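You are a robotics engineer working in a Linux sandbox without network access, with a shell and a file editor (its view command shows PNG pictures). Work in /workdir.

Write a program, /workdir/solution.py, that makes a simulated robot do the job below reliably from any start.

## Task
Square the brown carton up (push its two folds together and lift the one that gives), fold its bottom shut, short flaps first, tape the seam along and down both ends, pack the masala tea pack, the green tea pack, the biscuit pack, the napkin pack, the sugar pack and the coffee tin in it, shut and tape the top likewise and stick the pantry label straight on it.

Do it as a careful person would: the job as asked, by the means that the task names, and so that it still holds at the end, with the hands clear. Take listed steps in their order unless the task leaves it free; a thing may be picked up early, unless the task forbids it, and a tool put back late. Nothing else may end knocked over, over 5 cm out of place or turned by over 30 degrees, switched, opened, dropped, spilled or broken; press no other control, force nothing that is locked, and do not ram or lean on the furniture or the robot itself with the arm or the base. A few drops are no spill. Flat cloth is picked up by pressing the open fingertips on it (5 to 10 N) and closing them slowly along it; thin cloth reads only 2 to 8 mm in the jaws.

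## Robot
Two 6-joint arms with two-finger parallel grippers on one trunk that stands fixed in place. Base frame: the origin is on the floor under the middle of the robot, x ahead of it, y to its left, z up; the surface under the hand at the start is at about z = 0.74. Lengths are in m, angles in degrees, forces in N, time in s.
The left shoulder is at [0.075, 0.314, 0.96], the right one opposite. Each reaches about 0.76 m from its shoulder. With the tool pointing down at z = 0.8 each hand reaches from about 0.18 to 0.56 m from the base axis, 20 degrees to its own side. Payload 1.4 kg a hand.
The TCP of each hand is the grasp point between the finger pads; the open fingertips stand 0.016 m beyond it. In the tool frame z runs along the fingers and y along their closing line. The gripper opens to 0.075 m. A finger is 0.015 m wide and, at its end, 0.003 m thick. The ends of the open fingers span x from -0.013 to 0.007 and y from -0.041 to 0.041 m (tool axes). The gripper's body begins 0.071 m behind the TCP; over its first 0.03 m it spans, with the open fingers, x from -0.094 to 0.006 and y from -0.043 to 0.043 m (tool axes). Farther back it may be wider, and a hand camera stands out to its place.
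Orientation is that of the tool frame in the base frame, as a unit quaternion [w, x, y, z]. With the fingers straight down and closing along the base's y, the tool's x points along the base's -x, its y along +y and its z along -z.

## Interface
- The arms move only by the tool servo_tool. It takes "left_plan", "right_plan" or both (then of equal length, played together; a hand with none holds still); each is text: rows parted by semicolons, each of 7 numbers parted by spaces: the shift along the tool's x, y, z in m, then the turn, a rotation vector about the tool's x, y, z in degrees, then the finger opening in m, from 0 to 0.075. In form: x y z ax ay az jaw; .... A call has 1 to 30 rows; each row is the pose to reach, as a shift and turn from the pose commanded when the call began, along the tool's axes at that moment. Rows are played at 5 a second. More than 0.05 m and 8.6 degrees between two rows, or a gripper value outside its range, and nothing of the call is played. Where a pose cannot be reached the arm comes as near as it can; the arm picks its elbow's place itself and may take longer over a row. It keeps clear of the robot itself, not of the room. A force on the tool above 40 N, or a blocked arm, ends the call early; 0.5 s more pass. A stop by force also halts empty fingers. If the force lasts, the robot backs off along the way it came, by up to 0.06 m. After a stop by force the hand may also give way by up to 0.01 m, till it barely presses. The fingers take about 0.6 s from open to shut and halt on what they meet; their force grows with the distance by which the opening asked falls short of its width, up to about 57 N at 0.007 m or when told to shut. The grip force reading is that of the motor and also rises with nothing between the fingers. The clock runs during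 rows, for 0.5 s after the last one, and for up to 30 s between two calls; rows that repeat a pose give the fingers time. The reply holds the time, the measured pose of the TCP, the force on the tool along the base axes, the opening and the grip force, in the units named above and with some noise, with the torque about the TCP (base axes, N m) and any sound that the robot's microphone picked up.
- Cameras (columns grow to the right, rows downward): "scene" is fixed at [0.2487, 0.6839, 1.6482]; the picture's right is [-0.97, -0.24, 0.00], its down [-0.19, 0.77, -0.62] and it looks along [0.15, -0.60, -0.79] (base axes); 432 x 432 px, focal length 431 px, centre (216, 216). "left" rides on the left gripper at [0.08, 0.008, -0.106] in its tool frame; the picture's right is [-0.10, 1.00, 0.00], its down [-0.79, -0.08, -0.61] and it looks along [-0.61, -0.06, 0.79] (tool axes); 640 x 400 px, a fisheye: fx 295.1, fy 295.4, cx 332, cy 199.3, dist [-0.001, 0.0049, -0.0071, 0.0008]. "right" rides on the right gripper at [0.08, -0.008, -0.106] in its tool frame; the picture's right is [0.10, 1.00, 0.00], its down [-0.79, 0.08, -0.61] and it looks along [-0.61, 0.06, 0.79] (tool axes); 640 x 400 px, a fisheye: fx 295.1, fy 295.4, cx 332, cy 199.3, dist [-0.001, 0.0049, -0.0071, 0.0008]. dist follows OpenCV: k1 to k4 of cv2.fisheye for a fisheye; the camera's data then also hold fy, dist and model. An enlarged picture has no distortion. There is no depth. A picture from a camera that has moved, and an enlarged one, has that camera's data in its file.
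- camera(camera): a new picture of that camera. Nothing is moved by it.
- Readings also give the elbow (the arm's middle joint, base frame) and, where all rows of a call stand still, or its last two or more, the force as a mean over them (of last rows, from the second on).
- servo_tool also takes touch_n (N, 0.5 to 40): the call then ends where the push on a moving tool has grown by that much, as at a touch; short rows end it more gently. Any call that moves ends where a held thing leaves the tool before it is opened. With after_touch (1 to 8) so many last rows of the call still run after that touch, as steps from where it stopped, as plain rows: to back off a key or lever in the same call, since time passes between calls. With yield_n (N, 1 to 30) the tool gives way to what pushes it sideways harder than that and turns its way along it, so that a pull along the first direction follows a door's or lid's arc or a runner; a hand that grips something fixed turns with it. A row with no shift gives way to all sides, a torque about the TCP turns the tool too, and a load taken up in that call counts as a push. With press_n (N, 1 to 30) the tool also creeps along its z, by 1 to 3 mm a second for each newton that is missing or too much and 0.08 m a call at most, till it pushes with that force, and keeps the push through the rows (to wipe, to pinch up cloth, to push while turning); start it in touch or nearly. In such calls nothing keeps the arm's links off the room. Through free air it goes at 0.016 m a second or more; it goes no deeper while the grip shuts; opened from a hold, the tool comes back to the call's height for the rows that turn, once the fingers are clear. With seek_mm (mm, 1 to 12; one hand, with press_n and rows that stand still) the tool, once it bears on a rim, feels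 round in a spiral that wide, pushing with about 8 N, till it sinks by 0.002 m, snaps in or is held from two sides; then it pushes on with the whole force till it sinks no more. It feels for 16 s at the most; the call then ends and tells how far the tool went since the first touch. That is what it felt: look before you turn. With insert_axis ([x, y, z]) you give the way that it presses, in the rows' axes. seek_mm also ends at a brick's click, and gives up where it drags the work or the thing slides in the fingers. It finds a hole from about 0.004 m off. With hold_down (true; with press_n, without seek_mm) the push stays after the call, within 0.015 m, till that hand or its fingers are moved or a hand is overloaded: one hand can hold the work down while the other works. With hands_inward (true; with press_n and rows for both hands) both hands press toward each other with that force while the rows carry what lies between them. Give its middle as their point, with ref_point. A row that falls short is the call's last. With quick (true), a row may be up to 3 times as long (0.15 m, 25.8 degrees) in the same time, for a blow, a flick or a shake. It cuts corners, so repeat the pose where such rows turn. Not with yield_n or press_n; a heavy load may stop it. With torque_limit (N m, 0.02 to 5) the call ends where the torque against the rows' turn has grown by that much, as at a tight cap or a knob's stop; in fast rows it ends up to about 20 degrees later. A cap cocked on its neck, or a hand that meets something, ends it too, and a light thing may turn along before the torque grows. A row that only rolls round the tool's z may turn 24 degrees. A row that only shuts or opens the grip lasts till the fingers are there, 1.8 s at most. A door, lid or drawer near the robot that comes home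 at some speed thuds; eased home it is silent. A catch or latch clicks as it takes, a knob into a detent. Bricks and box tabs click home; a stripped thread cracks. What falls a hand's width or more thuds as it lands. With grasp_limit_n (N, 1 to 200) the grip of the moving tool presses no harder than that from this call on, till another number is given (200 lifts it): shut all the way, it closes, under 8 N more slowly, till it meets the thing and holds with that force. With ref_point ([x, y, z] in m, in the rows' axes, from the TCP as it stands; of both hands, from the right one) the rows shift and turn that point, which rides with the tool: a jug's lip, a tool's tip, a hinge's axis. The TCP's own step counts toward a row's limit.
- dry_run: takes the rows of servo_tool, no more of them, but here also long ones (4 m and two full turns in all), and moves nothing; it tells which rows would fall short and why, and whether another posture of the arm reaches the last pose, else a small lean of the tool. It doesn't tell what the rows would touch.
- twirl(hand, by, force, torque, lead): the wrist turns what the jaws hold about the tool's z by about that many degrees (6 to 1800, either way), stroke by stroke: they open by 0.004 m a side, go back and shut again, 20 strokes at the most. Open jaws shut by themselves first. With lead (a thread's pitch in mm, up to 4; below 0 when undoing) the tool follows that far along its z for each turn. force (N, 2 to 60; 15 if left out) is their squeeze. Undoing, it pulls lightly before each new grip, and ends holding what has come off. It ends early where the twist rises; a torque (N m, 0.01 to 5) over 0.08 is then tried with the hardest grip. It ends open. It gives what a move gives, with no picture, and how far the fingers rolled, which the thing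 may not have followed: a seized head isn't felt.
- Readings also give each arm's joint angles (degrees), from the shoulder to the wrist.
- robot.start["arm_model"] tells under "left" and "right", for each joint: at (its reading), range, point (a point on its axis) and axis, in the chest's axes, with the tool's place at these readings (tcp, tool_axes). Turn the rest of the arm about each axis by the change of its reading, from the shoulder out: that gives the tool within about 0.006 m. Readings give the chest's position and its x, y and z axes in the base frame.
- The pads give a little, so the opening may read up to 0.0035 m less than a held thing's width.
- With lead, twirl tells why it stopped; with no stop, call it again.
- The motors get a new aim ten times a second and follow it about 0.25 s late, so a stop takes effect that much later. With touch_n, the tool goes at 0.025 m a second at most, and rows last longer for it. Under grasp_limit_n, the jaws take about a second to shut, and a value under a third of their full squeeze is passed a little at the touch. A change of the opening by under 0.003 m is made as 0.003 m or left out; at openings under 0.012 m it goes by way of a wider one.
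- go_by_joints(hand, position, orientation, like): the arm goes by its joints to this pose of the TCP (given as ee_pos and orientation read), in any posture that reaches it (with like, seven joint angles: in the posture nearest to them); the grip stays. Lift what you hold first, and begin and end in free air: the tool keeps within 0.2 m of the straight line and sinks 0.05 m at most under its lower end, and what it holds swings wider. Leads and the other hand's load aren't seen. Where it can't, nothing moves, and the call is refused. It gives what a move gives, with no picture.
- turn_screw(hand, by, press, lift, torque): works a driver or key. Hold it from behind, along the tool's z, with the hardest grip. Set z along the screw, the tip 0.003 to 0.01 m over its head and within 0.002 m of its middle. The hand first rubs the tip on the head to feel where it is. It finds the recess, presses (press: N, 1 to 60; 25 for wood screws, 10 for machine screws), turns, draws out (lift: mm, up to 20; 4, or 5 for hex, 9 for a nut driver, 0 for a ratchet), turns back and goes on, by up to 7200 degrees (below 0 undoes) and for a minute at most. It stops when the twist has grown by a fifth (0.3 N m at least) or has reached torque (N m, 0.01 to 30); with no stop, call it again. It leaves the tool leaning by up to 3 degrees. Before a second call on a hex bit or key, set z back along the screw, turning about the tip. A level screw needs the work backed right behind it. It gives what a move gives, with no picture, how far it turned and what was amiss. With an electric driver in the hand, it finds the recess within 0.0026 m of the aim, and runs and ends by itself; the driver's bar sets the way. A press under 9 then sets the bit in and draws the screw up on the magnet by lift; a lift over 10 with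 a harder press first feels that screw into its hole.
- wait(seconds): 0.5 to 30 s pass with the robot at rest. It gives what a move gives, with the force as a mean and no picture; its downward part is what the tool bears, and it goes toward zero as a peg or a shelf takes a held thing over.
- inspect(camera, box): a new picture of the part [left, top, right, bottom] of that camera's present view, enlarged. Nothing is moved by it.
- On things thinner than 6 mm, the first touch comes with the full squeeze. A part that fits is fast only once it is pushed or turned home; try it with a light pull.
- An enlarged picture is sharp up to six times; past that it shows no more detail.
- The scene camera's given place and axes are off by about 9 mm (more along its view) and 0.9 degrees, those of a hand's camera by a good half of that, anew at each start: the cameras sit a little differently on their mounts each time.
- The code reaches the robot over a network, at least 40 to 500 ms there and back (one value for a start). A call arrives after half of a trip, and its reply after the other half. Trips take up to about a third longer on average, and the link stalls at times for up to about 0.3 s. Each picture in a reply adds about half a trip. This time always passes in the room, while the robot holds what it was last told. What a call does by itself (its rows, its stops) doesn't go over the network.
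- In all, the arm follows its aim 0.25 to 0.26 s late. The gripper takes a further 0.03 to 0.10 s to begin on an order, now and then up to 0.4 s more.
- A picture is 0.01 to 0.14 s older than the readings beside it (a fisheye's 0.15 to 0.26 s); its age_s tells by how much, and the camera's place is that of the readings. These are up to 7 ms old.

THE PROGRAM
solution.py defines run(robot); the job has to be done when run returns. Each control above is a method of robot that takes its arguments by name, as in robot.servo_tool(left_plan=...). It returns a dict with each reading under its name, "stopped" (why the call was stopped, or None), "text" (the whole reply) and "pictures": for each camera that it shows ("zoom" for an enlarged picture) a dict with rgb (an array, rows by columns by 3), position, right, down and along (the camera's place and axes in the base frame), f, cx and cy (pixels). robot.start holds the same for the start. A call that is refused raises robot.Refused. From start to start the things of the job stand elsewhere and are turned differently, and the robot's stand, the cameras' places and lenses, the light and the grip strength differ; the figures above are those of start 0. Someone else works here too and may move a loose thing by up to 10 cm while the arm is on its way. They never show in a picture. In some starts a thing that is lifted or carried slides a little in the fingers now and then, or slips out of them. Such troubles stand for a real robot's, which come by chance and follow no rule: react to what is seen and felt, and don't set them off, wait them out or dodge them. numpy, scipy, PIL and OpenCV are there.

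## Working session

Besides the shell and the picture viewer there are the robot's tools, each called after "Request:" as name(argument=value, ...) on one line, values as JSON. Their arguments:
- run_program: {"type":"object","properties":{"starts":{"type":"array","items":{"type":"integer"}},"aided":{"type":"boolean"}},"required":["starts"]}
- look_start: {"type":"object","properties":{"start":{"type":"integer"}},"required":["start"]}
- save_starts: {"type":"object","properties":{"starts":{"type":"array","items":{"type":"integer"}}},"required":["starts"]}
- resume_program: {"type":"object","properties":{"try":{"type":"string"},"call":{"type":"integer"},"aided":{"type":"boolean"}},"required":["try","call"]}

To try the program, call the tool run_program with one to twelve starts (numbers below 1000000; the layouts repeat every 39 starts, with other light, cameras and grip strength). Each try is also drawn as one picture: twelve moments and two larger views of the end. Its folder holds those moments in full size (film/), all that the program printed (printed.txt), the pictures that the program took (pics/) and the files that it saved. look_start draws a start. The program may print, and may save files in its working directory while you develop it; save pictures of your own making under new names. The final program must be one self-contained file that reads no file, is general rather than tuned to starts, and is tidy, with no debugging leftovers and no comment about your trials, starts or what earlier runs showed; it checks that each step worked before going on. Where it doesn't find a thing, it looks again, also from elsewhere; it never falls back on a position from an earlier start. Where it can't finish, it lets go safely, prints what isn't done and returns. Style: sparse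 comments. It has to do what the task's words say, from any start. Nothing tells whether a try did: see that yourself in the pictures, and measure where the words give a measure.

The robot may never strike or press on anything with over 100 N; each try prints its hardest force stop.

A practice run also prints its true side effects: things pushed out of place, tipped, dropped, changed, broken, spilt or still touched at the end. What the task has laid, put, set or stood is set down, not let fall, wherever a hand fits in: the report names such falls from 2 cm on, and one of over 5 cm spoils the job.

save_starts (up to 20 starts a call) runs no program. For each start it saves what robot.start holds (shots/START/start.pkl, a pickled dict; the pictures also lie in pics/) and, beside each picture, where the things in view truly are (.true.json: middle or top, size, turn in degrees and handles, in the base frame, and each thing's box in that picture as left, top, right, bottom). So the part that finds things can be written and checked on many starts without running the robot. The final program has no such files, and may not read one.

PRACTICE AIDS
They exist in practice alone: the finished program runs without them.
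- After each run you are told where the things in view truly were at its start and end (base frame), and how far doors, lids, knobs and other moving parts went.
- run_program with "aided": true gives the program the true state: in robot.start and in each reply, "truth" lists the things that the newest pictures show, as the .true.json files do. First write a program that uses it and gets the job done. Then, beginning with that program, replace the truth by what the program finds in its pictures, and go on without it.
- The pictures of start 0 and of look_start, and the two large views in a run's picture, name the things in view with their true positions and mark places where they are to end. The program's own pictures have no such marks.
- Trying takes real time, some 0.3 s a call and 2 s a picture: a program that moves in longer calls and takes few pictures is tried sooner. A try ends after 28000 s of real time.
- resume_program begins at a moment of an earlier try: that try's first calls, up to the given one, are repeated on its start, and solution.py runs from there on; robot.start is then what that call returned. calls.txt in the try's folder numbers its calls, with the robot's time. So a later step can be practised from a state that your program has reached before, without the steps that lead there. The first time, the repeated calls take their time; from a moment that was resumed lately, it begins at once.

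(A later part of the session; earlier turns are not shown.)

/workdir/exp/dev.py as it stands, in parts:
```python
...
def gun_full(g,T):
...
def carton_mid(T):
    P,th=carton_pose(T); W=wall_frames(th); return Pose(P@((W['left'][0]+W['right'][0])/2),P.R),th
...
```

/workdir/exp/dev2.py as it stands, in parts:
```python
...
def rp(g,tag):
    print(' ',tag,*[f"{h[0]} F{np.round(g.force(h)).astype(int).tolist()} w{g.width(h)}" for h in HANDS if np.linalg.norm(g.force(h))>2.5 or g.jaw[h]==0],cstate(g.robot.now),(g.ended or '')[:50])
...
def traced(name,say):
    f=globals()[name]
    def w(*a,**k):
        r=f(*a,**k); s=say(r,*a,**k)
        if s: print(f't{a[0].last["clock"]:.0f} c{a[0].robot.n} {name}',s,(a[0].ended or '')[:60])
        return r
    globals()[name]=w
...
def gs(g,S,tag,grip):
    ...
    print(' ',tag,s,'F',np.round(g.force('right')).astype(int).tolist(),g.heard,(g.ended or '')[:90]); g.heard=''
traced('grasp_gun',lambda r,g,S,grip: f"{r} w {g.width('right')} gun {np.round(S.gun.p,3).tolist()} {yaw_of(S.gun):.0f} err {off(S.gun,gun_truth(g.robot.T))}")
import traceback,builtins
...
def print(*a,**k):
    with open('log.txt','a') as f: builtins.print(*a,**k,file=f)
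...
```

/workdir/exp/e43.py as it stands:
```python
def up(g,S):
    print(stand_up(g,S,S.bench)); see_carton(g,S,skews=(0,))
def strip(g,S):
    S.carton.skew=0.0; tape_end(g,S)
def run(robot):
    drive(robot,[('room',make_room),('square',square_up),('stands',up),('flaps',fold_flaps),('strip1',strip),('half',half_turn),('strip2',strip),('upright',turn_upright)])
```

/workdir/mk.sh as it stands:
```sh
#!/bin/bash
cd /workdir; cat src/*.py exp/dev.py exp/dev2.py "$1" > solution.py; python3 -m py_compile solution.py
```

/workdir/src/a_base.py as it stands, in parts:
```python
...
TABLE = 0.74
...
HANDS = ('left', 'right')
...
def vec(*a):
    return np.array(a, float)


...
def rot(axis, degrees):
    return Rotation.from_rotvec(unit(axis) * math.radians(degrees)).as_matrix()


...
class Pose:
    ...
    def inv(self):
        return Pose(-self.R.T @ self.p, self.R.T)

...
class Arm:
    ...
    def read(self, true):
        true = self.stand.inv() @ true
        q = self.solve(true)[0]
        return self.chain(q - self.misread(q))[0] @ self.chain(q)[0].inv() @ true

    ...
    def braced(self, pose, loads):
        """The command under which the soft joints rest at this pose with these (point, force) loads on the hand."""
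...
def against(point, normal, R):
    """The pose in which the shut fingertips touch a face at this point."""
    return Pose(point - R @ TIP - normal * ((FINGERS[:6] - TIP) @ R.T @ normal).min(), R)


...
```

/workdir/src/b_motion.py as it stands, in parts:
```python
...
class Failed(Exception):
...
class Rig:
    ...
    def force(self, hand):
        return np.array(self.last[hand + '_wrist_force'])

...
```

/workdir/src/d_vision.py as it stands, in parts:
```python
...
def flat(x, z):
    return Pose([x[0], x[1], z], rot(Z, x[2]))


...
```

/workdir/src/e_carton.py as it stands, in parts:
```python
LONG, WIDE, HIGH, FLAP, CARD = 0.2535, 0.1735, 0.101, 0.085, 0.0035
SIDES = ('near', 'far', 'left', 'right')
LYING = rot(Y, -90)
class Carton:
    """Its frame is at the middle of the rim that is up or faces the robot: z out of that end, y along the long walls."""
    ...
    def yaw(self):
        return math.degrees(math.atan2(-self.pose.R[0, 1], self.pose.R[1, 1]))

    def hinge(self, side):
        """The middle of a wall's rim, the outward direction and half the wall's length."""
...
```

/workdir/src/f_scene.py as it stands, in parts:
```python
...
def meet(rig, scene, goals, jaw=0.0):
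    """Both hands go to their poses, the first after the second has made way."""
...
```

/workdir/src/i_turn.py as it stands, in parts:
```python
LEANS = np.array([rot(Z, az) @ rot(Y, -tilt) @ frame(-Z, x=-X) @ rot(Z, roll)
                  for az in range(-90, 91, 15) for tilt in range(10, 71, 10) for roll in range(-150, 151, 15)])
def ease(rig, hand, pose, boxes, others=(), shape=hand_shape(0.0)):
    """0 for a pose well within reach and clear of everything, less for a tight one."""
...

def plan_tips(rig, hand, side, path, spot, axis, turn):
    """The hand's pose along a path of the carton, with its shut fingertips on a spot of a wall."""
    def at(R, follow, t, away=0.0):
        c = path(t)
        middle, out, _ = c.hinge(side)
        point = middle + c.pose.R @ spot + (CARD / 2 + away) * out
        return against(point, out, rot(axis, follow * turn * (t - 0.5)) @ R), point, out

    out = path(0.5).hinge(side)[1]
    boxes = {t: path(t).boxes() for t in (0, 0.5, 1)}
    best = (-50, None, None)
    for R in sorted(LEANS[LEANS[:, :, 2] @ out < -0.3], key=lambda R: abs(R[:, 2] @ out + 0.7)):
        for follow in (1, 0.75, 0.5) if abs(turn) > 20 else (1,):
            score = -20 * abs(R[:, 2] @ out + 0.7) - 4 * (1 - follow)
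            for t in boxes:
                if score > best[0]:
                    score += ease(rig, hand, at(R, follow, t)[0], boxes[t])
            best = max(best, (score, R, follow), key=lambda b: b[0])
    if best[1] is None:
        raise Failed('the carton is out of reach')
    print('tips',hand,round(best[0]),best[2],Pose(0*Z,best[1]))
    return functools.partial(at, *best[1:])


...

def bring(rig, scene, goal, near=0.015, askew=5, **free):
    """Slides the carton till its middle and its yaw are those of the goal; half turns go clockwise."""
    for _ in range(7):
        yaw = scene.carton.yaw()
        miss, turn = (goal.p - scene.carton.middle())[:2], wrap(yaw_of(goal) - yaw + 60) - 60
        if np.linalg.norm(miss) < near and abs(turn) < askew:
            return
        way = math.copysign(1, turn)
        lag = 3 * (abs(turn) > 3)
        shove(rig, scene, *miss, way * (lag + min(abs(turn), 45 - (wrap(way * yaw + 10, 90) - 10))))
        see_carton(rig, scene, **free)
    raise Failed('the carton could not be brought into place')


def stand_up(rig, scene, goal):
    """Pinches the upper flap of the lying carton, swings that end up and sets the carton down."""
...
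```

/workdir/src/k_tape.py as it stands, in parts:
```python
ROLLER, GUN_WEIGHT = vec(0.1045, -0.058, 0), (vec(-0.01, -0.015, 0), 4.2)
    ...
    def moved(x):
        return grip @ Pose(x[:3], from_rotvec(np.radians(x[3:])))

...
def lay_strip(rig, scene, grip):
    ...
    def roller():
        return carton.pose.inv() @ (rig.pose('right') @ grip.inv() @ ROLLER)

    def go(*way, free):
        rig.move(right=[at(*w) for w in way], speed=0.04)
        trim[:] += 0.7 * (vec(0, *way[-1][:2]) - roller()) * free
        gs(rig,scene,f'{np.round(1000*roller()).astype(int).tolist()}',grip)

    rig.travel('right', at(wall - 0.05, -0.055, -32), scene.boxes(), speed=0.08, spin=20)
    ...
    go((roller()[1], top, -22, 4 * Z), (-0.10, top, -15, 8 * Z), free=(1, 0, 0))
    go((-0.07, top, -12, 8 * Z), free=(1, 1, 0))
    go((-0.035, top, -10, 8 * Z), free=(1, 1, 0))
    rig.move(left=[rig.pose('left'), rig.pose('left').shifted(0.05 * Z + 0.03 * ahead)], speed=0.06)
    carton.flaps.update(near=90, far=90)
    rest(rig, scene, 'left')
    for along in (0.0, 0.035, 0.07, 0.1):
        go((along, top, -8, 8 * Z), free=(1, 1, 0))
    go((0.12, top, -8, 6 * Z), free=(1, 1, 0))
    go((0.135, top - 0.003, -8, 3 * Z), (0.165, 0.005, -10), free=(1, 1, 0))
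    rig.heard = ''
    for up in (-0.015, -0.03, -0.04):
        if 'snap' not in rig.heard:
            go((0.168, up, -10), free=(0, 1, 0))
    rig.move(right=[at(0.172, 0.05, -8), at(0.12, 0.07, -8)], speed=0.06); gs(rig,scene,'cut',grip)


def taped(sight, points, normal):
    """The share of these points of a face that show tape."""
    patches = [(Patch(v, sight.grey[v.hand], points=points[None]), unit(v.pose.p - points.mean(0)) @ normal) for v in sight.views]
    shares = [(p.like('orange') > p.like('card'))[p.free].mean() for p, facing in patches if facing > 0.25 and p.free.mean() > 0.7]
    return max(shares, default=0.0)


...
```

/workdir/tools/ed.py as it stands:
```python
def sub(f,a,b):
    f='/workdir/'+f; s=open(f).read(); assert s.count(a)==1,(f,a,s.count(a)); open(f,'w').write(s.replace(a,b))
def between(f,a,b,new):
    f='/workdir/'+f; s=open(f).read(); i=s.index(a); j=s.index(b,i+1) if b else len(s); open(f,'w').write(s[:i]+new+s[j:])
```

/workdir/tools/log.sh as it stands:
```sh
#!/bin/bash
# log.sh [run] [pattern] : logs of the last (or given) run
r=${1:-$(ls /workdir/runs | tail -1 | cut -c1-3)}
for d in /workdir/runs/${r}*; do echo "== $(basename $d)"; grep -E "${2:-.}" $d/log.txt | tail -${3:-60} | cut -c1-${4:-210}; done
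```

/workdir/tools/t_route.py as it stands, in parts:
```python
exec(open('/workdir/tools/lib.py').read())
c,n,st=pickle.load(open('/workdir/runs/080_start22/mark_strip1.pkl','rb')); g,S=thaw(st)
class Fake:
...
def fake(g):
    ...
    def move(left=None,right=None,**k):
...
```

```bash
cd /workdir && tools/log.sh 082 . 110 170 | sed 's/bb=90 fb=90//; s/lb=90 rb=90//'
```

```text
== 082_start22
resume (np.float64(0.00019999999999997797), '079_start22', 'flaps')
t692 c317 grasp_gun True w 0.0218 gun [0.463, -0.394, 0.769] -4 err [6, -4] -0.6 
t711 c328 grasp_gun False w 0.0599 gun [0.447, -0.398, 0.769] 36 err [-21, -5] -1.1 
t722 c338 grasp_gun True w 0.0218 gun [0.46, -0.395, 0.769] 36 err [-12, 1] 0.8 
  shown a20 tcp[-83, -28, 6] true[0, -226, 24] C[370, -33, 927] F [2, -1, -2]  
grip [-0.0813, -0.0277, -0.0113] x[0.94, 0.03, 0.33] z[0.33, 0.0, -0.95] 0.84 true [-0.0825, -0.0281, 0.0055] x[0.94, 0.01, 0.34] z[0.34, 0.0, -0.94]
held True
  hold l F[0, 1, 15] w0.0459 r F[1, 0, -4] w0.0218 M [0.371, -0.034, 0.876] rv [2, 90, -2] th 88  lb=90 
  [2, -172, -54] a20 tcp[-84, -28, 4] true[10, -174, -60] C[371, -33, 927] F [0, -1, -3]  
  [2, -157, -55] a20 tcp[-83, -28, 5] true[11, -156, -59] C[371, -33, 927] F [1, -2, -4]  
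  [0, -141, -53] a20 tcp[-84, -29, 4] true[8, -143, -60] C[371, -33, 927] F [1, -3, -5]  
  [-1, -137, -52] a21 tcp[-82, -30, 5] true[11, -141, -58] C[371, -33, 927] F [0, -7, -3]  
  [-5, -136, -42] a20 tcp[-82, -31, 5] true[3, -142, -49] C[371, -33, 927] F [1, -9, -9] rip 
  [-2, -136, -23] a20 tcp[-82, -30, 5] true[6, -143, -31] C[371, -33, 927] F [-4, -8, -9] rip 
  [-1, -136, -17] a20 tcp[-83, -30, 5] true[7, -143, -25] C[371, -33, 927] F [-2, -5, -6]  
  [0, -136, -8] a20 tcp[-83, -30, 5] true[9, -143, -16] C[371, -33, 927] F [-2, -6, -7] rip 
  [0, -136, 0] a20 tcp[-82, -30, 5] true[9, -141, -7] C[371, -33, 927] F [-1, -6, -6]  
  [-10, -102, 30] a20 tcp[-82, -29, 5] true[-1, -105, 24] C[371, -33, 927] F [1, 0, -2] rip 
  [-3, -108, 15] a21 tcp[-80, -25, 6] true[9, -107, 14] C[371, -33, 927] F [-2, -1, 2]  
  [5, -94, 14] a20 tcp[-80, -26, 6] true[16, -96, 13] C[371, -33, 927] F [-2, -2, 2] rip 
  [4, -51, 14] a21 tcp[-79, -26, 6] true[16, -51, 14] C[371, -33, 927] F [-1, -3, 1] rip 
  [2, -4, 14] a20 tcp[-79, -25, 5] true[12, -4, 14] C[371, -33, 927] F [-2, -2, 1] rip 
  [1, 31, 14] a21 tcp[-80, -26, 5] true[12, 30, 14] C[371, -33, 927] F [-2, -3, 0] rip 
  [0, 70, 14] a21 tcp[-79, -26, 6] true[11, 70, 14] C[371, -33, 927] F [-1, -2, 1] rip 
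  [1, 100, 13] a21 tcp[-79, -26, 6] true[12, 100, 14] C[371, -33, 927] F [-2, -5, 0] rip 
  [-8, 120, -7] a21 tcp[-81, -26, 5] true[6, 131, -9] C[367, -45, 927] F [-2, -4, -2]  
  [11, 199, 21] a20 tcp[-82, -26, 5] true[22, 210, 18] C[367, -45, 927] F [-2, -8, -8] snap 
  [5, 181, -2] a20 tcp[-84, -25, 4] true[17, 194, -6] C[367, -45, 927] F [2, 8, 0]  
  [5, 170, -17] a20 tcp[-84, -24, 2] true[16, 185, -21] C[367, -45, 927] F [2, 5, -1]  
  [6, 169, -26] a20 tcp[-83, -24, 2] true[17, 183, -30] C[367, -45, 927] F [1, 3, -3]  
  cut a20 tcp[-83, -23, 3] true[14, 134, 78] C[367, -45, 927] F [2, 6, 0]  
  down a20 tcp[-93, -20, -7] true[244, -317, -157] C[366, -47, 927] F [-1, 0, 1]  
t822 c383 see_carton q0.92 at [0.352, -0.053, 0.876] yaw -1.5 err [-12, -1, 0] 0.5 skew 0.0/-1.6 [89, 90, 86, 86]   
taped 0.9655172413793104 1.0
[strip1 call 386 t=828 real 90]
tips left -1 1 [0.0, 0.0, 0.0] x[-0.75, 0.05, -0.66] z[0.24, -0.91, -0.34]
tips right -2 1 [0.0, 0.0, 0.0] x[-0.94, 0.31, -0.17] z[0.32, 0.56, -0.77]
t851 c395 see_carton q0.94 at [0.343, -0.012, 0.876] yaw -40.3 err [-8, 3, 0] -0.5 skew 0.0/-1.6 [89, 90, 86, 86]   
tips left -2 0.75 [0.0, 0.0, 0.0] x[-0.98, -0.09, -0.2] z[0.2, -0.74, -0.64]
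tips right -3 0.75 [0.0, 0.0, 0.0] x[-0.88, 0.44, 0.17] z[0.17, 0.62, -0.77]
t884 c404 see_carton q0.93 at [0.347, -0.021, 0.876] yaw -127.0 err [-10, -1, 0] 2.7 skew 0.0/-1.6 [89, 90, 86, 86]   
tips left -1 1 [0.0, 0.0, 0.0] x[-0.94, -0.31, -0.17] z[0.32, -0.56, -0.77]
tips right -1 1 [0.0, 0.0, 0.0] x[-0.6, -0.29, -0.75] z[0.22, 0.84, -0.5]
t913 c414 see_carton q0.91 at [0.347, -0.028, 0.876] yaw 176.4 err [-12, 2, 0] -0.4 skew 0.0/-1.6 [89, 90, 86, 86]   
[half call 415 t=915 real 136]
t929 c424 grasp_gun True w 0.0218 gun [0.466, -0.395, 0.769] 36 err [-9, 4] 1.0 
  shown a22 tcp[-76, -27, 8] true[4, -231, 31] C[360, -28, 927] F [2, 1, -4]  
grip [-0.0727, -0.0268, -0.0099] x[0.93, 0.02, 0.36] z[0.36, 0.03, -0.93] 0.84 true [-0.0758, -0.0275, 0.0076] x[0.93, 0.01, 0.37] z[0.37, 0.0, -0.93]
held True
  hold l F[-1, 1, 13] w0.0455 r F[0, 0, -3] w0.0218 M [0.363, -0.031, 0.876] rv [-125, 3, 126] th 88  lb=90 
  [2, -173, -54] a21 tcp[-76, -28, 6] true[6, -181, -60] C[360, -24, 926] F [0, -3, -7]  
  [2, -155, -54] a21 tcp[-76, -27, 7] true[7, -163, -60] C[360, -24, 926] F [0, -1, -3]  
  [1, -141, -55] a21 tcp[-76, -29, 6] true[5, -149, -62] C[360, -24, 926] F [1, -2, -3]  
  [-2, -137, -56] a22 tcp[-74, -30, 7] true[4, -150, -64] C[360, -24, 926] F [0, -6, -2]  
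  [-5, -136, -42] a22 tcp[-75, -30, 7] true[1, -149, -50] C[360, -24, 926] F [-2, -5, -9] rip 
  [-1, -137, -20] a22 tcp[-75, -30, 7] true[4, -149, -29] C[360, -24, 926] F [-3, -7, -9] rip 
  [-1, -136, -14] a21 tcp[-75, -30, 7] true[4, -149, -21] C[360, -24, 926] F [0, -6, -7]  
  [0, -136, -4] a22 tcp[-75, -30, 7] true[6, -149, -12] C[360, -24, 926] F [0, -5, -6] rip 
  [1, -136, 4] a21 tcp[-75, -30, 7] true[5, -149, -5] C[360, -24, 926] F [-3, -5, -9]  
  [-15, -100, 33] a21 tcp[-75, -29, 7] true[-10, -108, 25] C[360, -24, 926] F [0, 0, -5] rip 
  [-2, -107, 17] a22 tcp[-72, -25, 8] true[6, -113, 15] C[360, -24, 926] F [1, 0, 4] rip 
  [5, -95, 16] a22 tcp[-72, -25, 8] true[12, -104, 15] C[360, -24, 926] F [0, -2, 2]  
  [4, -52, 16] a22 tcp[-73, -25, 8] true[13, -59, 14] C[360, -24, 926] F [0, -2, 1] rip 
  [2, -3, 15] a21 tcp[-72, -25, 8] true[8, -11, 14] C[360, -24, 926] F [-1, -3, 1] rip 
  [2, 31, 15] a22 tcp[-72, -25, 8] true[10, 23, 14] C[360, -24, 926] F [0, -3, 0] rip 
  [0, 68, 15] a22 tcp[-72, -25, 7] true[7, 61, 15] C[360, -24, 926] F [-1, -4, 0] rip 
  [0, 98, 15] a22 tcp[-72, -26, 8] true[8, 89, 14] C[360, -24, 926] F [0, -3, 1] rip 
  [-8, 131, -5] a22 tcp[-73, -25, 7] true[0, 128, -7] C[359, -29, 926] F [-1, -2, -5] rip, snap 
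  [14, 194, 25] a22 tcp[-75, -25, 7] true[21, 191, 22] C[358, -29, 926] F [-1, -6, -8]  
  [4, 177, -1] a21 tcp[-76, -25, 7] true[10, 175, -5] C[358, -29, 926] F [1, 5, -1]  
  [4, 173, -15] a22 tcp[-76, -25, 6] true[10, 170, -20] C[358, -29, 926] F [1, 3, -3]  
  [5, 170, -24] a21 tcp[-76, -23, 4] true[9, 169, -29] C[358, -29, 926] F [1, 8, -1]  
  cut a22 tcp[-75, -23, 5] true[10, 121, 81] C[358, -29, 926] F [0, 4, 0]  
  down a21 tcp[-85, -19, -5] true[258, -322, -157] C[361, -38, 927] F [-1, 0, 0]  
t1029 c469 see_carton q0.90 at [0.349, -0.036, 0.876] yaw -3.7 err [-12, 5, 0] -0.8 skew 0.0/-1.6 [88, 89, 86, 86]   
taped 0.9666666666666667 1.0
[strip2 call 472 t=1034 real 217]
tips left -3 0.5 [0.0, 0.0, 0.0] x[-0.5, -0.66, 0.56] z[0.0, -0.64, -0.77]
tips right -2 0.75 [0.0, 0.0, 0.0] x[-0.71, 0.54, 0.45] z[0.0, 0.64, -0.77]
  tip 0.1 l F[0, 5, -3] w0.0 r F[-4, -2, -1] w0.0 M [0.368, -0.033, 0.889] rv [-116, 5, 134] th 88  
  tip 0.2 l F[-1, 5, 0] w0.0 r F[-4, -4, -1] w0.0 M [0.377, -0.024, 0.899] rv [-100, 3, 146] th 88  
  tip 0.3 l F[-5, 5, -2] w0.0 r F[-3, -5, -1] w0.0 M [0.381, -0.017, 0.902] rv [-82, 3, 156] th 88  
  tip 0.4 l F[-4, 0, -1] w0.0 r F[-3, 0, -1] w0.0 M [0.315, -0.004, 0.832] rv [6, 0, 175] th 88 bb=90  
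  tip 0.5 l F[-3, -1, -2] w0.0 r F[-4, -1, -2] w0.0 M [0.305, 0.0, 0.828] rv [0, 0, 176] th 88 bb=90  
  tip 0.5 l F[-3, -1, -1] w0.0 r F[-3, 0, -1] w0.0 M [0.304, 0.0, 0.828] rv [0, 0, 176] th 88 bb=90  
  tip 0.6 l F[-2, 0, -1] w0.0 r F[-1, 0, -2] w0.0 M [0.304, 0.0, 0.828] rv [0, 0, 176] th 88 bb=90  
  tip 0.7 l F[-1, -2, 2] w0.0 r F[-5, 0, 0] w0.0 M [0.304, 0.0, 0.828] rv [0, 0, 176] th 88 bb=90  
  tip 0.8 l F[-2, -2, 0] w0.0 r F[5, -1, 0] w0.0 M [0.304, 0.001, 0.829] rv [0, 0, 176] th 88   
  tip 0.9 l F[-4, -2, 0] w0.0 r F[-3, 0, 1] w0.0 M [0.304, 0.001, 0.829] rv [0, 0, 176] th 88   
  tip 1.0 l F[-2, -2, 1] w0.0 r F[-3, -1, 0] w0.0 M [0.305, 0.001, 0.829] rv [0, 0, 176] th 88   
t1070 c492 see_carton q0.95 at [0.29, -0.002, 0.827] yaw -3.0 err [-15, -2, -2] 1.1 skew 0.0/-1.6 [88, 89, 86, 86] bb=90 lb=90 
tips left -7 0.5 [0.0, 0.0, 0.0] x[-0.71, -0.54, 0.45] z[0.0, -0.64, -0.77]
tips right -11 0.5 [0.0, 0.0, 0.0] x[-0.71, 0.54, 0.45] z[0.0, 0.64, -0.77]
  tip 0.1 l F[0, 4, -3] w0.0 r F[-1, -4, -4] w0.0 M [0.311, 0.001, 0.836] rv [14, 0, 177] th 88 lb=90 
  tip 0.2 l F[-2, 4, -2] w0.0 r F[-4, -4, -2] w0.0 M [0.316, 0.005, 0.846] rv [23, 0, 176] th 88 ft=-2 lb=90 
  tip 0.3 l F[-2, 4, 0] w0.0 r F[1, -7, -1] w0.0 M [0.325, 0.01, 0.851] rv [34, -2, 175] th 88 ft=-2 lb=90 
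  tip 0.4 l F[-2, 5, -1] w0.0 r F[-3, -4, 0] w0.0 M [0.327, 0.016, 0.851] rv [49, -3, 172] th 88 lb=90 
  tip 0.5 l F[-4, 2, -2] w0.0 r F[-2, -4, 0] w0.0 M [0.265, 0.021, 0.825] rv [149, 0, 98] th 88 lb=90 lt=2 rt=3 
  tip 0.5 l F[-4, 0, 0] w0.0 r F[2, -3, 1] w0.0 M [0.262, 0.025, 0.792] rv [126, -2, 126] th 88 lb=90 lt=9 rt=7 
  tip 0.6 l F[-4, 1, -1] w0.0 r F[-3, -3, 0] w0.0 M [0.262, 0.029, 0.792] rv [126, -2, 126] th 88 lb=90 lt=9 rt=7 
  tip 0.7 l F[-4, 2, 1] w0.0 r F[-2, -4, 0] w0.0 M [0.262, 0.034, 0.792] rv [126, -2, 126] th 88 lb=90 lt=10 rt=8 
  tip 0.8 l F[-2, 3, 1] w0.0 r F[-4, -4, 1] w0.0 M [0.263, 0.038, 0.792] rv [126, -2, 126] th 88 lb=90 lt=10 rt=8 
  tip 0.9 l F[-2, 2, 2] w0.0 r F[-2, -4, 1] w0.0 M [0.263, 0.043, 0.792] rv [126, -2, 126] th 88 lb=90 lt=10 rt=8 
  tip 1.0 l F[-2, 6, 2] w0.0 r F[-2, -7, 4] w0.0 M [0.263, 0.049, 0.792] rv [126, -3, 126] th 88 lb=90 lt=6 rt=6 
t1107 c511 see_carton q0.90 at [0.243, 0.045, 0.798] yaw -2.3 err [-20, -4, 6] 0.3 skew 0.0/1.6 [0, 0, 0, 0]  
[upright call 512 t=1109 real 256]
```

View /workdir/runs/082_start22/film.png

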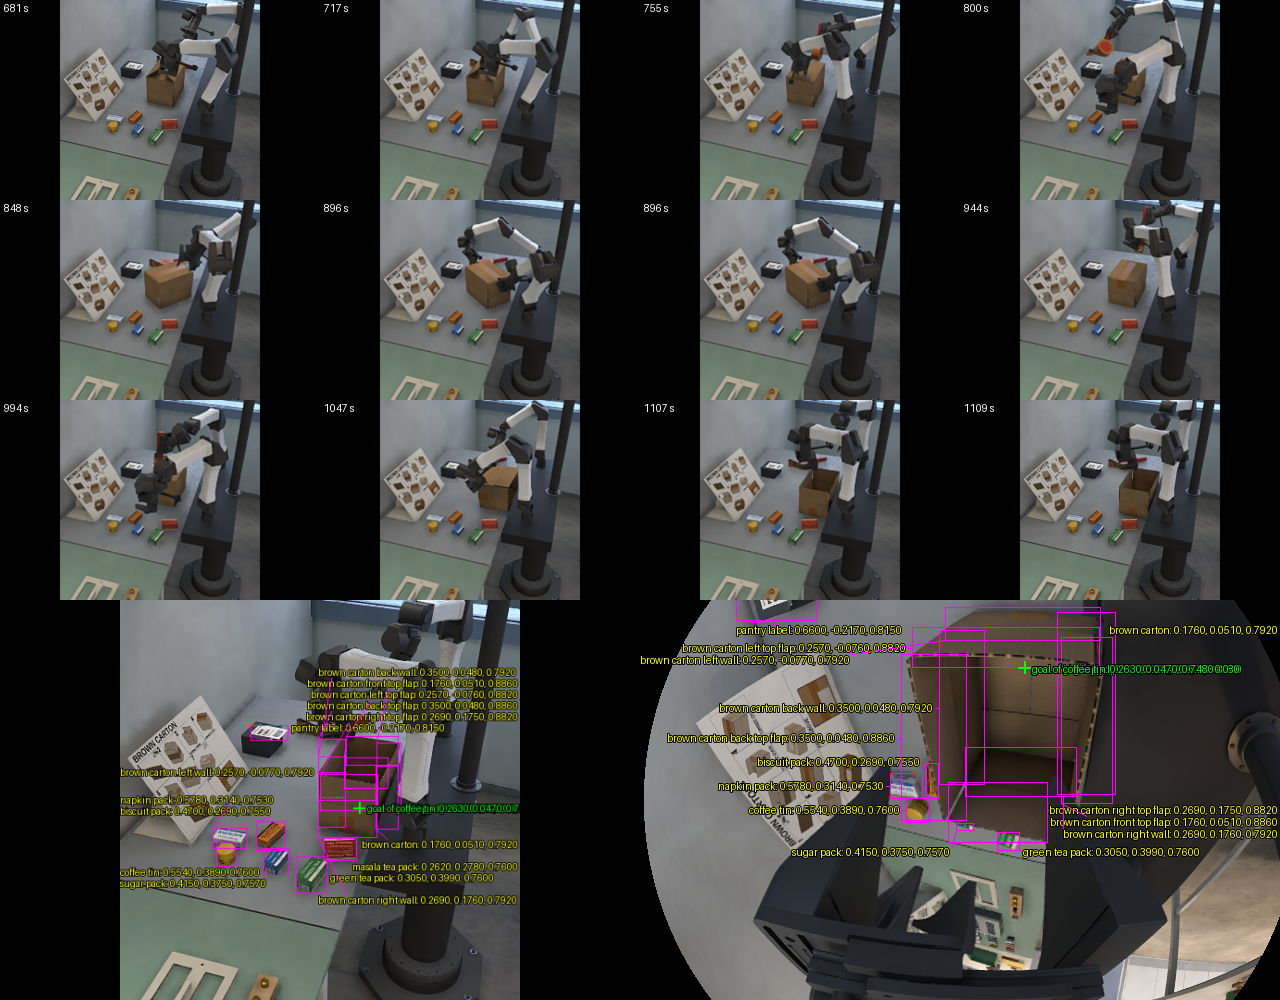

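```bash
cd /workdir && cat > /tmp/p.py <<'EOF'
import sys; sys.path.insert(0,'/workdir/tools')
from ed import *
between('src/k_tape.py',"    go((0.12, top, -8, 6 * Z)","\n\ndef taped",'''    rig.heard = ''
    go((0.115, top, -8, 4 * Z), (0.13, top, -8, Z), (0.143, 0, -10), (0.15, -0.012, -10), free=0)
    for up in (-0.02, -0.035):
        if 'snap' not in rig.heard:
            go((0.165, up, -10), free=0)
    rig.move(right=[at(0.17, 0.05, -8), at(0.12, 0.07, -8)], speed=0.06); gs(rig,scene,'cut',grip)
''')
sub('src/k_tape.py',"        gs(rig,scene,f'{np.round(1000*roller()).astype(int).tolist()}',grip)\n","        gs(rig,scene,f'{np.round(1000*roller()).astype(int).tolist()}',grip,'gun.txt')\n")
between('exp/dev2.py','def gs(','traced(\'grasp_gun','''def gs(g,S,tag,grip,file='log.txt'):
    s=''
    if 'red tape gun' in g.robot.now:
        G=gun_full(g,g.robot.now); P=G.inv()@g.pose('right')
        s=f"a{math.degrees(math.atan2(P.R[0,2],-P.R[2,2])):.0f} tcp{np.round(1000*P.p).astype(int).tolist()}"
        try:
            O=Pose(carton_mid(g.robot.T)[0].p+HIGH/2*Z,S.carton.pose.R); s+=f" true{np.round(1000*(O.inv()@(G@ROLLER))).astype(int).tolist()} C{np.round(1000*O.p).astype(int).tolist()}"
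        except Exception: pass
    with open(file,'a') as f: builtins.print(' ',tag,s,'F',np.round(g.force('right')).astype(int).tolist(),' '.join(str(v) for k,v in g.last.items() if 'sound' in k or 'heard' in k),(g.ended or '')[:90],file=f)
''')
between('src/i_turn.py','def plan_tips','def bring','''def plan_tips(rig, hand, side, path, spot, axis, turn, square):
    """The hand's pose along a path of the carton, with its shut fingertips on a spot of a wall."""
    def at(R, follow, t, away=0.0):
        c = path(t)
        middle, out, _ = c.hinge(side)
        point = middle + c.pose.R @ spot + (CARD / 2 + away) * out
        return against(point, out, rot(axis, follow * turn * (t - 0.5)) @ R), point, out

    out = path(0.5).hinge(side)[1]
    boxes = {t: path(t).boxes() for t in (0, 0.5, 1)}
    best = (-50, None, None)
    for R in sorted(LEANS[LEANS[:, :, 2] @ out < -0.3], key=lambda R: abs(R[:, 2] @ out + square)):
        for follow in (1, 0.75, 0.5) if abs(turn) > 20 else (1,):
            score = -40 * square * abs(R[:, 2] @ out + square) - 4 * (1 - follow)
            for t in boxes:
                if score > best[0]:
                    score += ease(rig, hand, at(R, follow, t)[0], boxes[t])
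            best = max(best, (score, R, follow), key=lambda b: b[0])
    if best[1] is None:
        raise Failed('the carton is out of reach')
    if square>.8: print('tips',hand,round(best[0]),best[2],Pose(0*Z,best[1]))
    return functools.partial(at, *best[1:])


def squeeze_along(rig, scene, path, spot, axis, turn, force, square=0.7):
    """Both hands squeeze the carton between their fingertips and take it along a path."""
    sides = sorted(SIDES, key=lambda side: -path(0.5).hinge(side)[1][1])[::3]
    tips = {hand: plan_tips(rig, hand, side, path, spot, axis, turn, square) for hand, side in zip(HANDS, sides)}

    def at(hand, t, away=0.0, push=0.0):
        pose, point, out = tips[hand](t, away)
        return rig.arm[hand].braced(pose, [(point, push * out)])

    meet(rig, scene, {h: at(h, 0, 0.025) for h in HANDS})
    rig.move(**{h: [at(h, 0), at(h, 0, 0, force)] for h in HANDS}, speed=0.05)
    steps = np.linspace(0, 1, 3 + round(abs(turn) / 10))[1:]
    for t in steps if square>.8 else ():
        rig.move(**{h: at(h, t, 0, force) for h in HANDS}, speed=0.06, spin=25); rp(rig,f'tip {t:.1f}')
    if square<.8: rig.move(**{h: [at(h, t, 0, force) for t in steps] for h in HANDS}, speed=0.06, spin=25)
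    rig.move(**{h: [at(h, 1), at(h, 1, 0.03)] for h in HANDS}, speed=0.06)
    scene.carton = path(1)


def shove(rig, scene, dx, dy, turn):
    carton = scene.carton

    def path(t):
        c = carton.moved(0, 0, t * turn)
        return c.moved(*(carton.middle() - c.middle())[:2] + t * vec(dx, dy), 0)

    squeeze_along(rig, scene, path, -HIGH / 2 * Z, Z, turn, 4)


def tip_over(rig, scene):
    """Rolls the carton over its far edge, with the fingertips on its end walls as an axle."""
    carton, spot = scene.carton, vec(-0.035, 0, -0.044)
    ahead, axis, _ = carton.pose.R.T
    edge = vec(WIDE / 2, 0, -carton.depth)

    def reach(a):
        return (rot(Y, a) @ (spot - edge))[0]

    def path(t):
        a = 90 * t
        slid = reach(a) - reach(0) - (reach(np.clip(a, 22, 72)) - reach(22))
        return carton.at(Pose(carton.pose @ edge - slid * ahead, rot(axis, a) @ carton.pose.R) @ Pose(-edge))

    squeeze_along(rig, scene, path, spot, axis, 90, 9, 0.88)
    scene.carton = Carton(Pose(scene.carton.pose @ (-HIGH * Z), rot(Z, carton.yaw()) @ LYING), shut=True)


def turn_upright(rig, scene):
    tip_over(rig, scene)
    see_carton(rig, scene)
    print(stand_up(rig, scene, scene.stowage))
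    see_carton(rig, scene)


''')
EOF
python3 /tmp/p.py
./mk.sh exp/e43.py; cat > /tmp/t.py <<'EOF'
exec(open('/workdir/tools/t_route.py').read().split("if __name__")[0])
fake(g); S.carton=Carton(flat((.35,-.03,0),TABLE+.186),0,dict.fromkeys(SIDES,90))
see_carton=lambda *a,**k:None; rp=lambda *a:None
t=time.time(); tip_over(g,S); print(time.time()-t,S.carton.pose); g.width=lambda h:.003; stand_up(g,S,S.stowage); print(S.carton.pose)
EOF
python3 /tmp/t.py
```

```text
tips left -2 0.5 [0.0, 0.0, 0.0] x[-0.5, -0.43, 0.75] z[0.0, -0.87, -0.5]
tips right -3 0.5 [0.0, 0.0, 0.0] x[-0.88, 0.06, -0.47] z[0.24, 0.91, -0.34]
0.5997135639190674 [0.4151, -0.03, 0.8268] x[0.0, 0.0, 1.0] z[-1.0, 0.0, 0.0]
[0.33, 0.05, 0.848] x[1.0, 0.0, 0.0] z[0.0, 0.0, 1.0]
```

Request:
resume_program(try="082_start22", call=472, aided=true)

```text
start 22: the program ran to its end; ended at 1131 s after 49 calls; force stops 0; side effects: none; picture: runs/083_start22/film.png
truly, at the start (base frame, m): masala tea pack middle [0.262, 0.278, 0.76], turned 20.0 degrees; brown carton inside top [0.37, 0.083, 0.828], turned -118.0 degrees; green tea pack middle [0.305, 0.399, 0.76], turned -102.0 degrees; biscuit pack middle [0.47, 0.269, 0.755], turned 77.0 degrees; napkin pack middle [0.578, 0.314, 0.753], turned 2.0 degrees; sugar pack middle [0.415, 0.375, 0.757], turned -99.0 degrees; coffee tin middle [0.554, 0.389, 0.76], turned 28.0 degrees; pantry label middle [0.66, -0.217, 0.815], turned -95.0 degrees; brown carton back bottom flap middle [0.248, -0.045, 0.752], turned to 0.0 degrees (shut 90.0, open 0.0); brown carton back wall middle [0.331, -0.088, 0.752], turned to 178.0 degrees (shut 90.0, open 0.0); brown carton front bottom flap middle [0.327, 0.106, 0.742], turned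 to 0.0 degrees (shut 90.0, open 0.0); brown carton left bottom flap middle [0.349, 0.139, 0.749], turned to 0.0 degrees (shut 90.0, open 0.0); brown carton back top flap middle [0.414, -0.132, 0.752], turned to 0.0 degrees (shut 90.0, open 0.0); brown carton left wall middle [0.429, 0.097, 0.749], turned to 2.0 degrees (shut 90.0, open 0.0); brown carton front top flap middle [0.493, 0.018, 0.742], turned to 0.0 degrees (shut 90.0, open 0.0); brown carton left top flap middle [0.508, 0.056, 0.749], turned to 0.0 degrees (shut 90.0, open 0.0)
truly, at the end (base frame, m): masala tea pack middle [0.262, 0.278, 0.76], turned 20.0 degrees; brown carton inside top [0.47, -0.06, 0.921], turned 80.0 degrees; green tea pack middle [0.305, 0.399, 0.76], turned -102.0 degrees; biscuit pack middle [0.47, 0.269, 0.755], turned 77.0 degrees; napkin pack middle [0.578, 0.314, 0.753], turned 2.0 degrees; sugar pack middle [0.415, 0.375, 0.757], turned -99.0 degrees; coffee tin middle [0.554, 0.389, 0.76], turned 28.0 degrees; pantry label middle [0.66, -0.217, 0.815], turned -95.0 degrees; brown carton right wall middle [0.494, 0.067, 0.876], turned to 88.4 degrees (shut 90.0, open 0.0); brown carton back wall middle [0.386, -0.039, 0.876], turned to 91.6 degrees (shut 90.0, open 0.0); brown carton right bottom flap middle [0.485, 0.025, 0.923], turned to 90.0 degrees (shut 90.0, open 0.0); brown carton back bottom flap middle [0.428, -0.047, 0.927], turned to 90.0 degrees (shut 90.0, open 0.0); brown carton right top flap middle [0.494, 0.067, 0.787], turned to 0.1 degrees (shut 90.0, open 0.0); brown carton back top flap middle [0.386, -0.04, 0.783], turned to 0.5 degrees (shut 90.0, open 0.0); brown carton left bottom flap middle [0.457, -0.14, 0.923], turned to 90.0 degrees (shut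 90.0, open 0.0); brown carton left wall middle [0.447, -0.182, 0.876], turned to 88.4 degrees (shut 90.0, open 0.0)
truly, parts that move: brown carton back bottom flap turns from 90 (shut) to 0 (open) degrees: 0 at the start, 0 to 90.3 on the way, 90 at the end; brown carton back wall turns from 90 (shut) to 0 (open) degrees: 178 at the start, 91.6 to 178 on the way, 91.6 at the end; brown carton front bottom flap turns from 90 (shut) to 0 (open) degrees: 0 at the start, 0 to 90.3 on the way, 90.2 at the end; brown carton left bottom flap turns from 90 (shut) to 0 (open) degrees: 0 at the start, 0 to 90.2 on the way, 90 at the end; brown carton back top flap turns from 90 (shut) to 0 (open) degrees: 0 at the start, 0 to 1.2 on the way, 0.5 at the end; brown carton left wall turns from 90 (shut) to 0 (open) degrees: 2 at the start, 2 to 88.4 on the way, 88.4 at the end; brown carton front top flap turns from 90 (shut) to 0 (open) degrees: 0 at the start, 0 to 1.5 on the way, 1.3 at the end; brown carton left top flap turns from 90 (shut) to 0 (open) degrees: 0 at the start, 0 to 1 on the way, 0.9 at the end
ok upright
```

```bash
cd /workdir && tools/log.sh 083 . 110 170 | sed 's/bb=90 fb=90//; s/lb=90 rb=90//'; cat src/g_goods.py
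```

```text
== 083_start22
resume (np.float64(0.00029999999999996696), '082_start22', 'strip2')
tips left -3 0.5 [0.0, 0.0, 0.0] x[-0.5, -0.43, 0.75] z[0.0, -0.87, -0.5]
tips right -3 0.5 [0.0, 0.0, 0.0] x[-0.77, 0.47, 0.43] z[0.22, 0.84, -0.5]
  tip 0.1 l F[0, 6, 0] w0.0 r F[-3, -3, 0] w0.0 M [0.361, -0.038, 0.876] rv [-126, 4, 126] th 88 bb=90  
  tip 0.2 l F[1, 6, -2] w0.0 r F[-1, -6, -3] w0.0 M [0.361, -0.038, 0.876] rv [-126, 4, 126] th 88 bb=90  
  tip 0.3 l F[-2, 3, 0] w0.0 r F[0, -3, 0] w0.0 M [0.363, -0.035, 0.876] rv [-125, 4, 125] th 88 bb=90  
  tip 0.4 l F[-2, -1, 0] w0.0 r F[-4, 3, 0] w0.0 M [0.369, -0.037, 0.876] rv [-125, 5, 125] th 88   
  tip 0.5 l F[-3, -1, 0] w0.0 r F[1, 0, -1] w0.0 M [0.369, -0.037, 0.876] rv [-125, 5, 125] th 88   
  tip 0.5 l F[-6, -2, 0] w0.0 r F[-2, 2, 0] w0.0 M [0.369, -0.037, 0.876] rv [-125, 5, 125] th 88   
  tip 0.6 l F[-4, 0, 0] w0.0 r F[-3, 1, 2] w0.0 M [0.376, -0.038, 0.878] rv [-124, 5, 126] th 88   
  tip 0.7 l F[-4, 0, 1] w0.0 r F[-4, 1, 2] w0.0 M [0.394, -0.04, 0.885] rv [-117, 5, 132] th 88   
  tip 0.8 l F[-5, 0, 3] w0.0 r F[-5, 0, 5] w0.0 M [0.413, -0.041, 0.89] rv [-111, 5, 137] th 88   
  tip 0.9 l F[-4, 2, 6] w0.0 r F[-3, -3, 7] w0.0 M [0.417, -0.042, 0.889] rv [-110, 5, 137] th 88   
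  tip 1.0 l F[3, 4, 8] w0.0 r F[-2, -2, 10] w0.0 M [0.424, -0.042, 0.888] rv [-109, 5, 138] th 88 fb=90  
t1099 c509 see_carton q0.74 at [0.416, -0.052, 0.827] yaw -10.2 err [37, -11, -49] 0.5 skew 0.0/-1.6 [0, 0, 0, 0]   
  pinched l F[-2, -1, 0] w0.0 M [0.471, -0.057, 0.875] rv [-122, 11, 122] th 88   
False
t1129 c520 see_carton q0.79 at [0.51, -0.06, 0.827] yaw -12.2 err [39, -2, -49] -1.7 skew 0.0/1.6 [0, 0, 0, 0] bb=90  
[upright call 521 t=1131 real 55]


SOFT = 11
TILTS = (0, 10, -10, 20, -20, 30, 40)


def twins(name, pose):
    """The poses in which a good looks the same."""
    return [pose @ Pose(0 * Z, rot(Z, a)) for a in range(0, 360, 30 if name == TIN else 180)]


def grip_on(name, tilt, offset=0.0, lean=0):
    """The hand's pose in a good's frame."""
    height, R = GOODS[name][1][2], rot(X, lean) @ leaned(0, tilt)
    return Pose(vec(offset, 0, height / 2 - min(0.021, height - 0.01)) - R @ TIP, R)


def opening(name, slack):
    return min(OPEN, GOODS[name][1][1] + 2 * slack)


def hold_at(rig, hand, name, pose, grip, boxes):
    """The hand's pose with this grip on a good that stands at this pose, or None if it doesn't fit there."""
    for twin in twins(name, pose):
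        at = twin @ grip
        if all(rig.clearance(hand, at.shifted(up * Z), boxes, opening(name, 0.008)) > 0.007 for up in (0.06, 0)):
            return at
    return None


def ways_to_take(rig, hand, name, pose, boxes, leans=(0, 12, -12)):
    for lean, tilt in itertools.product(leans, TILTS):
        if hold_at(rig, hand, name, pose, grip_on(name, tilt, 0, lean), boxes):
            yield tilt, 0.0, lean


def see_good(rig, scene, name, hand):
    """Looks at a good from where the hand is. True if it is about where it was thought to be."""
    old = scene.goods[name]
    others = [(pose, GOODS[n][1] / 2) for n, pose in scene.goods.items() if n != name]
    pose, quality = find_good(Sight(rig, [rig.look(hand)]), name, others, old)
    if quality < 0.5:
        find_again(rig, scene, name)
        return False
    scene.goods[name] = Pose(pose.p, old.R if name == TIN else pose.R)
    return np.linalg.norm(pose.p - old.p) < 0.025 and (name == TIN or abs(wrap(yaw_of(pose) - yaw_of(old), 180)) < 25)


def find_again(rig, scene, name):
    taken = scene.boxes(name, 'carton')
    for postures in ((1, 2, 4, 6), (0, 3, 5, 6)):
        pose, quality = find_good(look_round(rig, scene, postures), name, taken)
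        if quality > 0.5:
            scene.goods[name] = pose.shifted(SHEET_TOP * Z * scene.on_sheet(pose.p))
            return
    raise Failed(f'the {name} was lost')


def pick(rig, scene, name, hand, way):
    """Takes a good and lifts it a little. Returns the grip, or None if the good has moved or was missed."""
    boxes, size = scene.boxes(name), GOODS[name][1]
    at = hold_at(rig, hand, name, scene.goods[name], grip_on(name, *way), boxes)
    rest(rig, scene, HANDS[hand == 'left'])
    rig.travel(hand, at.shifted(0.06 * Z), scene.boxes(), jaw=OPEN)
    if not see_good(rig, scene, name, hand):
        return None
    at = min((twin @ grip_on(name, *way) for twin in twins(name, scene.goods[name])), key=lambda p: angle(p.R, at.R))
    jaw = next((j for j in (opening(name, 0.014), opening(name, 0.011)) if rig.clearance(hand, at, boxes, j) > 0.007), opening(name, 0.008))
    rig.move(**{hand: (at.shifted(0.035 * Z), jaw)}, speed=0.1)
    trim = rig.settle(hand, at.shifted(0.035 * Z), within=0.003)
    rig.move(**{hand: at.shifted(trim)}, speed=0.06)
    if not rig.ended and rig.pose(hand).p[2] < at.p[2] + 0.009:
        rig.settle(hand, at, within=0.003)
        rig.move(**{hand: [0.0] * 6}, grasp_limit_n=SOFT)
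        if abs(rig.width(hand) - size[1]) < 0.008:
            grip = (at @ grip_on(name, *way).inv()).inv() @ Pose(rig.pose(hand).p, at.R)
            grip = Pose(grip.p * (1, 0, 1), grip_on(name, way[0]).R) if not way[2] else grip_on(name, *way[:2])
            rig.move(**{hand: rig.cmd[hand].shifted(0.06 * Z)}, speed=0.08)
            if holding(rig, hand, name):
                rig.load[hand] = np.c_[grip.inv() @ (CORNERS * (size / 2 - 0.006)), np.full(8, 0.006)]
                return grip
    rig.move(**{hand: [jaw, jaw, at.shifted(0.07 * Z)]}, speed=0.1)
    return None


def holding(rig, hand, name):
    return rig.width(hand) > GOODS[name][1][1] - 0.012


def let_go(rig, hand, jaw):
    rig.load[hand] = None
    rig.move(**{hand: [jaw] * 4})


def put(rig, scene, name, hand, grip, goal):
    """Carries a good to a pose on the table and sets it down. False if it slipped out on the way."""
    boxes = scene.boxes(name)
    at = hold_at(rig, hand, name, goal, grip, boxes) or max((twin @ grip for twin in twins(name, goal)), key=lambda p: rig.clearance(hand, p, boxes))
    rig.travel(hand, at.shifted(0.06 * Z), boxes, speed=0.15)
    if not holding(rig, hand, name):
        rig.load[hand] = None
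        find_again(rig, scene, name)
        return False
    rig.move(**{hand: at.shifted(0.015 * Z)}, speed=0.08)
    trim = rig.settle(hand, at.shifted(0.015 * Z), within=0.003)
    rig.move(**{hand: at.shifted(trim - 0.003 * Z)}, speed=0.04)
    let_go(rig, hand, opening(name, 0.008))
    rig.move(**{hand: at.shifted(0.06 * Z)}, speed=0.1)
    scene.goods[name] = goal
    return True


def free_spots(scene, name, zones, spacing):
    """Poses on the table, clear of these zones and with room for the fingers, the nearest first."""
    size, here = GOODS[name][1], scene.goods[name].p
    spaces = [cv2.distanceTransform(free.astype(np.uint8), cv2.DIST_L2, 5) * 0.005 - size[1] / 2 - margin for free, margin in (
        (outside(scene.boxes(name)), spacing), (outside(zones) & (scene.inland(TABLETOP) > 0.006), 0.004))]
    space, spots = np.minimum(*spaces), []
    for yaw in (0,) if name == TIN else range(0, 180, 30):
        i, j = np.round((size[0] - size[1] + 0.01) / 0.01 * vec(cosd(yaw), sind(yaw))).astype(int)
        free = np.minimum.reduce([np.roll(space, (s * i, s * j), (0, 1)) for s in (-1, 0, 1)])[::2, ::2] > 0
        spots += [flat((*p[:2], yaw), TABLE + size[2] / 2) for p in TABLETOP[::2, ::2][free] if p[1] > 0 and math.hypot(p[0] - 0.06, p[1] - 0.3) < 0.57]
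    return sorted(spots, key=lambda s: np.linalg.norm(s.p - here))


def handy(rig, name, pose, boxes):
    return next(ways_to_take(rig, 'left', name, pose, boxes, (0,)), None) is not None


def plan_carry(rig, scene, name, spots, hands=HANDS):
    """The hand, its way of gripping and the goal with which a good gets to the first spot that will do."""
    boxes = scene.boxes(name)
    ways = [(hand, way) for hand in hands for way in itertools.islice(ways_to_take(rig, hand, name, scene.goods[name], boxes), 4)]
    for spot in spots if ways else ():
        for hand, way in ways:
            if hold_at(rig, hand, name, spot, grip_on(name, way[0]), boxes):
                return hand, way, spot
    return None


def fingertip_on(rig, hand, points, boxes):
    """The hand's axes for pressing its shut fingertips down on all of these points."""
    for tilt, roll in itertools.product((20, 30, 40, 50, 57, 64), (0, 60, -60, 90, -90)):
        R = leaned(heading(rig.arm[hand], points[0]), tilt, roll)
        if all(rig.clearance(hand, against(p, Z, R), boxes, tips=False) > 0.008 for p in (points[0] + 0.035 * Z, points[0], points[-1])):
            return R
    return None


def pressed_along(rig, hand, path, press, pull):
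    """Commands under which the fingertips press down and then pull along a path."""
    way = unit(path[-1].p - path[0].p)
    return [rig.arm[hand].braced(p, [(p @ TIP, press * Z - (k > 0) * pull * way)]) for k, p in enumerate(path)]


def plan_drag(rig, scene, name):
    """The hand, its axes and the goal with which a good is drawn to where it is easier to take."""
    start, boxes, size = scene.goods[name], scene.boxes(name), GOODS[name][1]
    outline = np.c_[CORNERS * (size / 2 - 0.012) * (1, 1, 0), np.full(8, 0.012)]
    outline = np.vstack([outline[::2], outline[::2] * (0, 1, 1, 1)])

    def room(pose):
        return gap(np.c_[pose @ outline[:, :3] - (size[2] / 2 - 0.003) * Z, outline[:, 3]], boxes)

    options = []
    for hand, heading in itertools.product(HANDS, range(90, 271, 15)):
        for far in np.arange(0.015, 0.25, 0.015):
            goal = start.shifted(far * rot(Z, heading) @ X)
            if room(goal) < min(0.008, room(start)) or scene.inland(goal.p) < 0.05:
                break
            reach = np.linalg.norm((goal.p - rig.arm[hand].base)[:2])
            if far > 0.025:
                options.append((max(reach, 0.47) + 0.15 * far + 0.02 * (hand == 'right') + max(0.03 - room(goal), 0), hand, goal))
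    options.sort(key=lambda o: o[0])
    for sure in (True, False):
        for _, hand, goal in options[:150]:
            if not sure or next(ways_to_take(rig, hand, name, goal, boxes), None):
                R = fingertip_on(rig, hand, [p @ (size[2] / 2 * Z) for p in (start, goal)], boxes)
                if R is not None:
                    return hand, R, goal
    return None


def drag(rig, scene, name, hand, R, goal):
    """Presses the shut fingertips on a good and draws it over the table."""
    top = GOODS[name][1][2] / 2 * Z
    rest(rig, scene, HANDS[hand == 'left'])
    rig.travel(hand, against(scene.goods[name].p + top + 0.03 * Z, Z, R), scene.boxes(), jaw=OPEN)
    if not see_good(rig, scene, name, hand):
        return
    start, way = scene.goods[name], goal.p - scene.goods[name].p
    above = against(start.p + top + 0.012 * Z - 0.005 * unit(way), Z, R)
    rig.move(**{hand: [0.0, 0.0, above]}, speed=0.08)
    rig.settle(hand, above, within=0.003)
    if rig.touch(hand, -Z, 0.035):
        at = rig.pose(hand)
        rig.move(**{hand: pressed_along(rig, hand, [at.shifted(t * way) for t in np.linspace(0, 1, 6)], 4, 1.5)}, speed=0.05)
        scene.goods[name] = start.shifted((rig.pose(hand).p - at.p) * (1, 1, 0))
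    rig.move(**{hand: [rig.pose(hand), (rig.pose(hand).shifted(0.05 * Z), OPEN)]}, speed=0.08)
    see_good(rig, scene, name, hand)


def in_zones(name, pose, zones):
    return not outside(zones)[~outside([(pose, GOODS[name][1] / 2 - 0.009)])].all()


def plan_clearing(rig, scene, name, zones, later):
    """The next move that brings a good nearer to a free spot where the left hand can take it later."""
    boxes = scene.boxes(name, 'carton') + later
    spots = (s for spacing in (0.03, 0.016) for s in free_spots(scene, name, zones, spacing) if s.p[1] > 0.21 or handy(rig, name, s, boxes))
    if plan := plan_carry(rig, scene, name, spots, ['left']):
        return plan
    if scene.goods[name].p[1] < 0.05 and not any(scene.on_sheet(p.p) for p in scene.goods.values()):
        z = TABLE + SHEET_TOP + GOODS[name][1][2] / 2
        spots = [flat((x, y, yaw), z) for x in (0.32, 0.35, 0.38, 0.29, 0.41, 0.44) for y in (0, -0.04) for yaw in (90, 60, 120, 0, 30, 150)]
        return plan_carry(rig, scene, name, (s for s in spots if scene.on_sheet(s.p, 0.05) and handy(rig, name, s, scene.boxes(name))), ['right'])
    return None


def clear(rig, scene, zones, later, urgent=None):
    """Moves the goods out of the zones, to where they can be taken while the boxes in later stand on the table."""
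    for _ in range(24):
        if urgent:
            todo = [n for n, p in scene.goods.items() if in_zones(n, p, urgent)]
        else:
            todo = [n for n, p in scene.goods.items()
                    if in_zones(n, p, zones) or p.p[1] < 0.2 and not handy(rig, n, p, scene.boxes(n, 'carton') + later)]
        if not todo:
            return
        todo.sort(key=lambda n: (not scene.on_sheet(scene.goods[n].p), -scene.goods[n].p[1]))
        for name in todo:
            if plan := plan_clearing(rig, scene, name, zones, later):
                if grip := pick(rig, scene, name, *plan[:2]):
                    put(rig, scene, name, plan[0], grip, plan[2])
                break
        else:
            name, plan = next(((n, plan) for n in todo if (plan := plan_drag(rig, scene, n))), (None, None))
            if plan is None:
                break
            drag(rig, scene, name, *plan)
    raise Failed('no room could be made for the carton')
```

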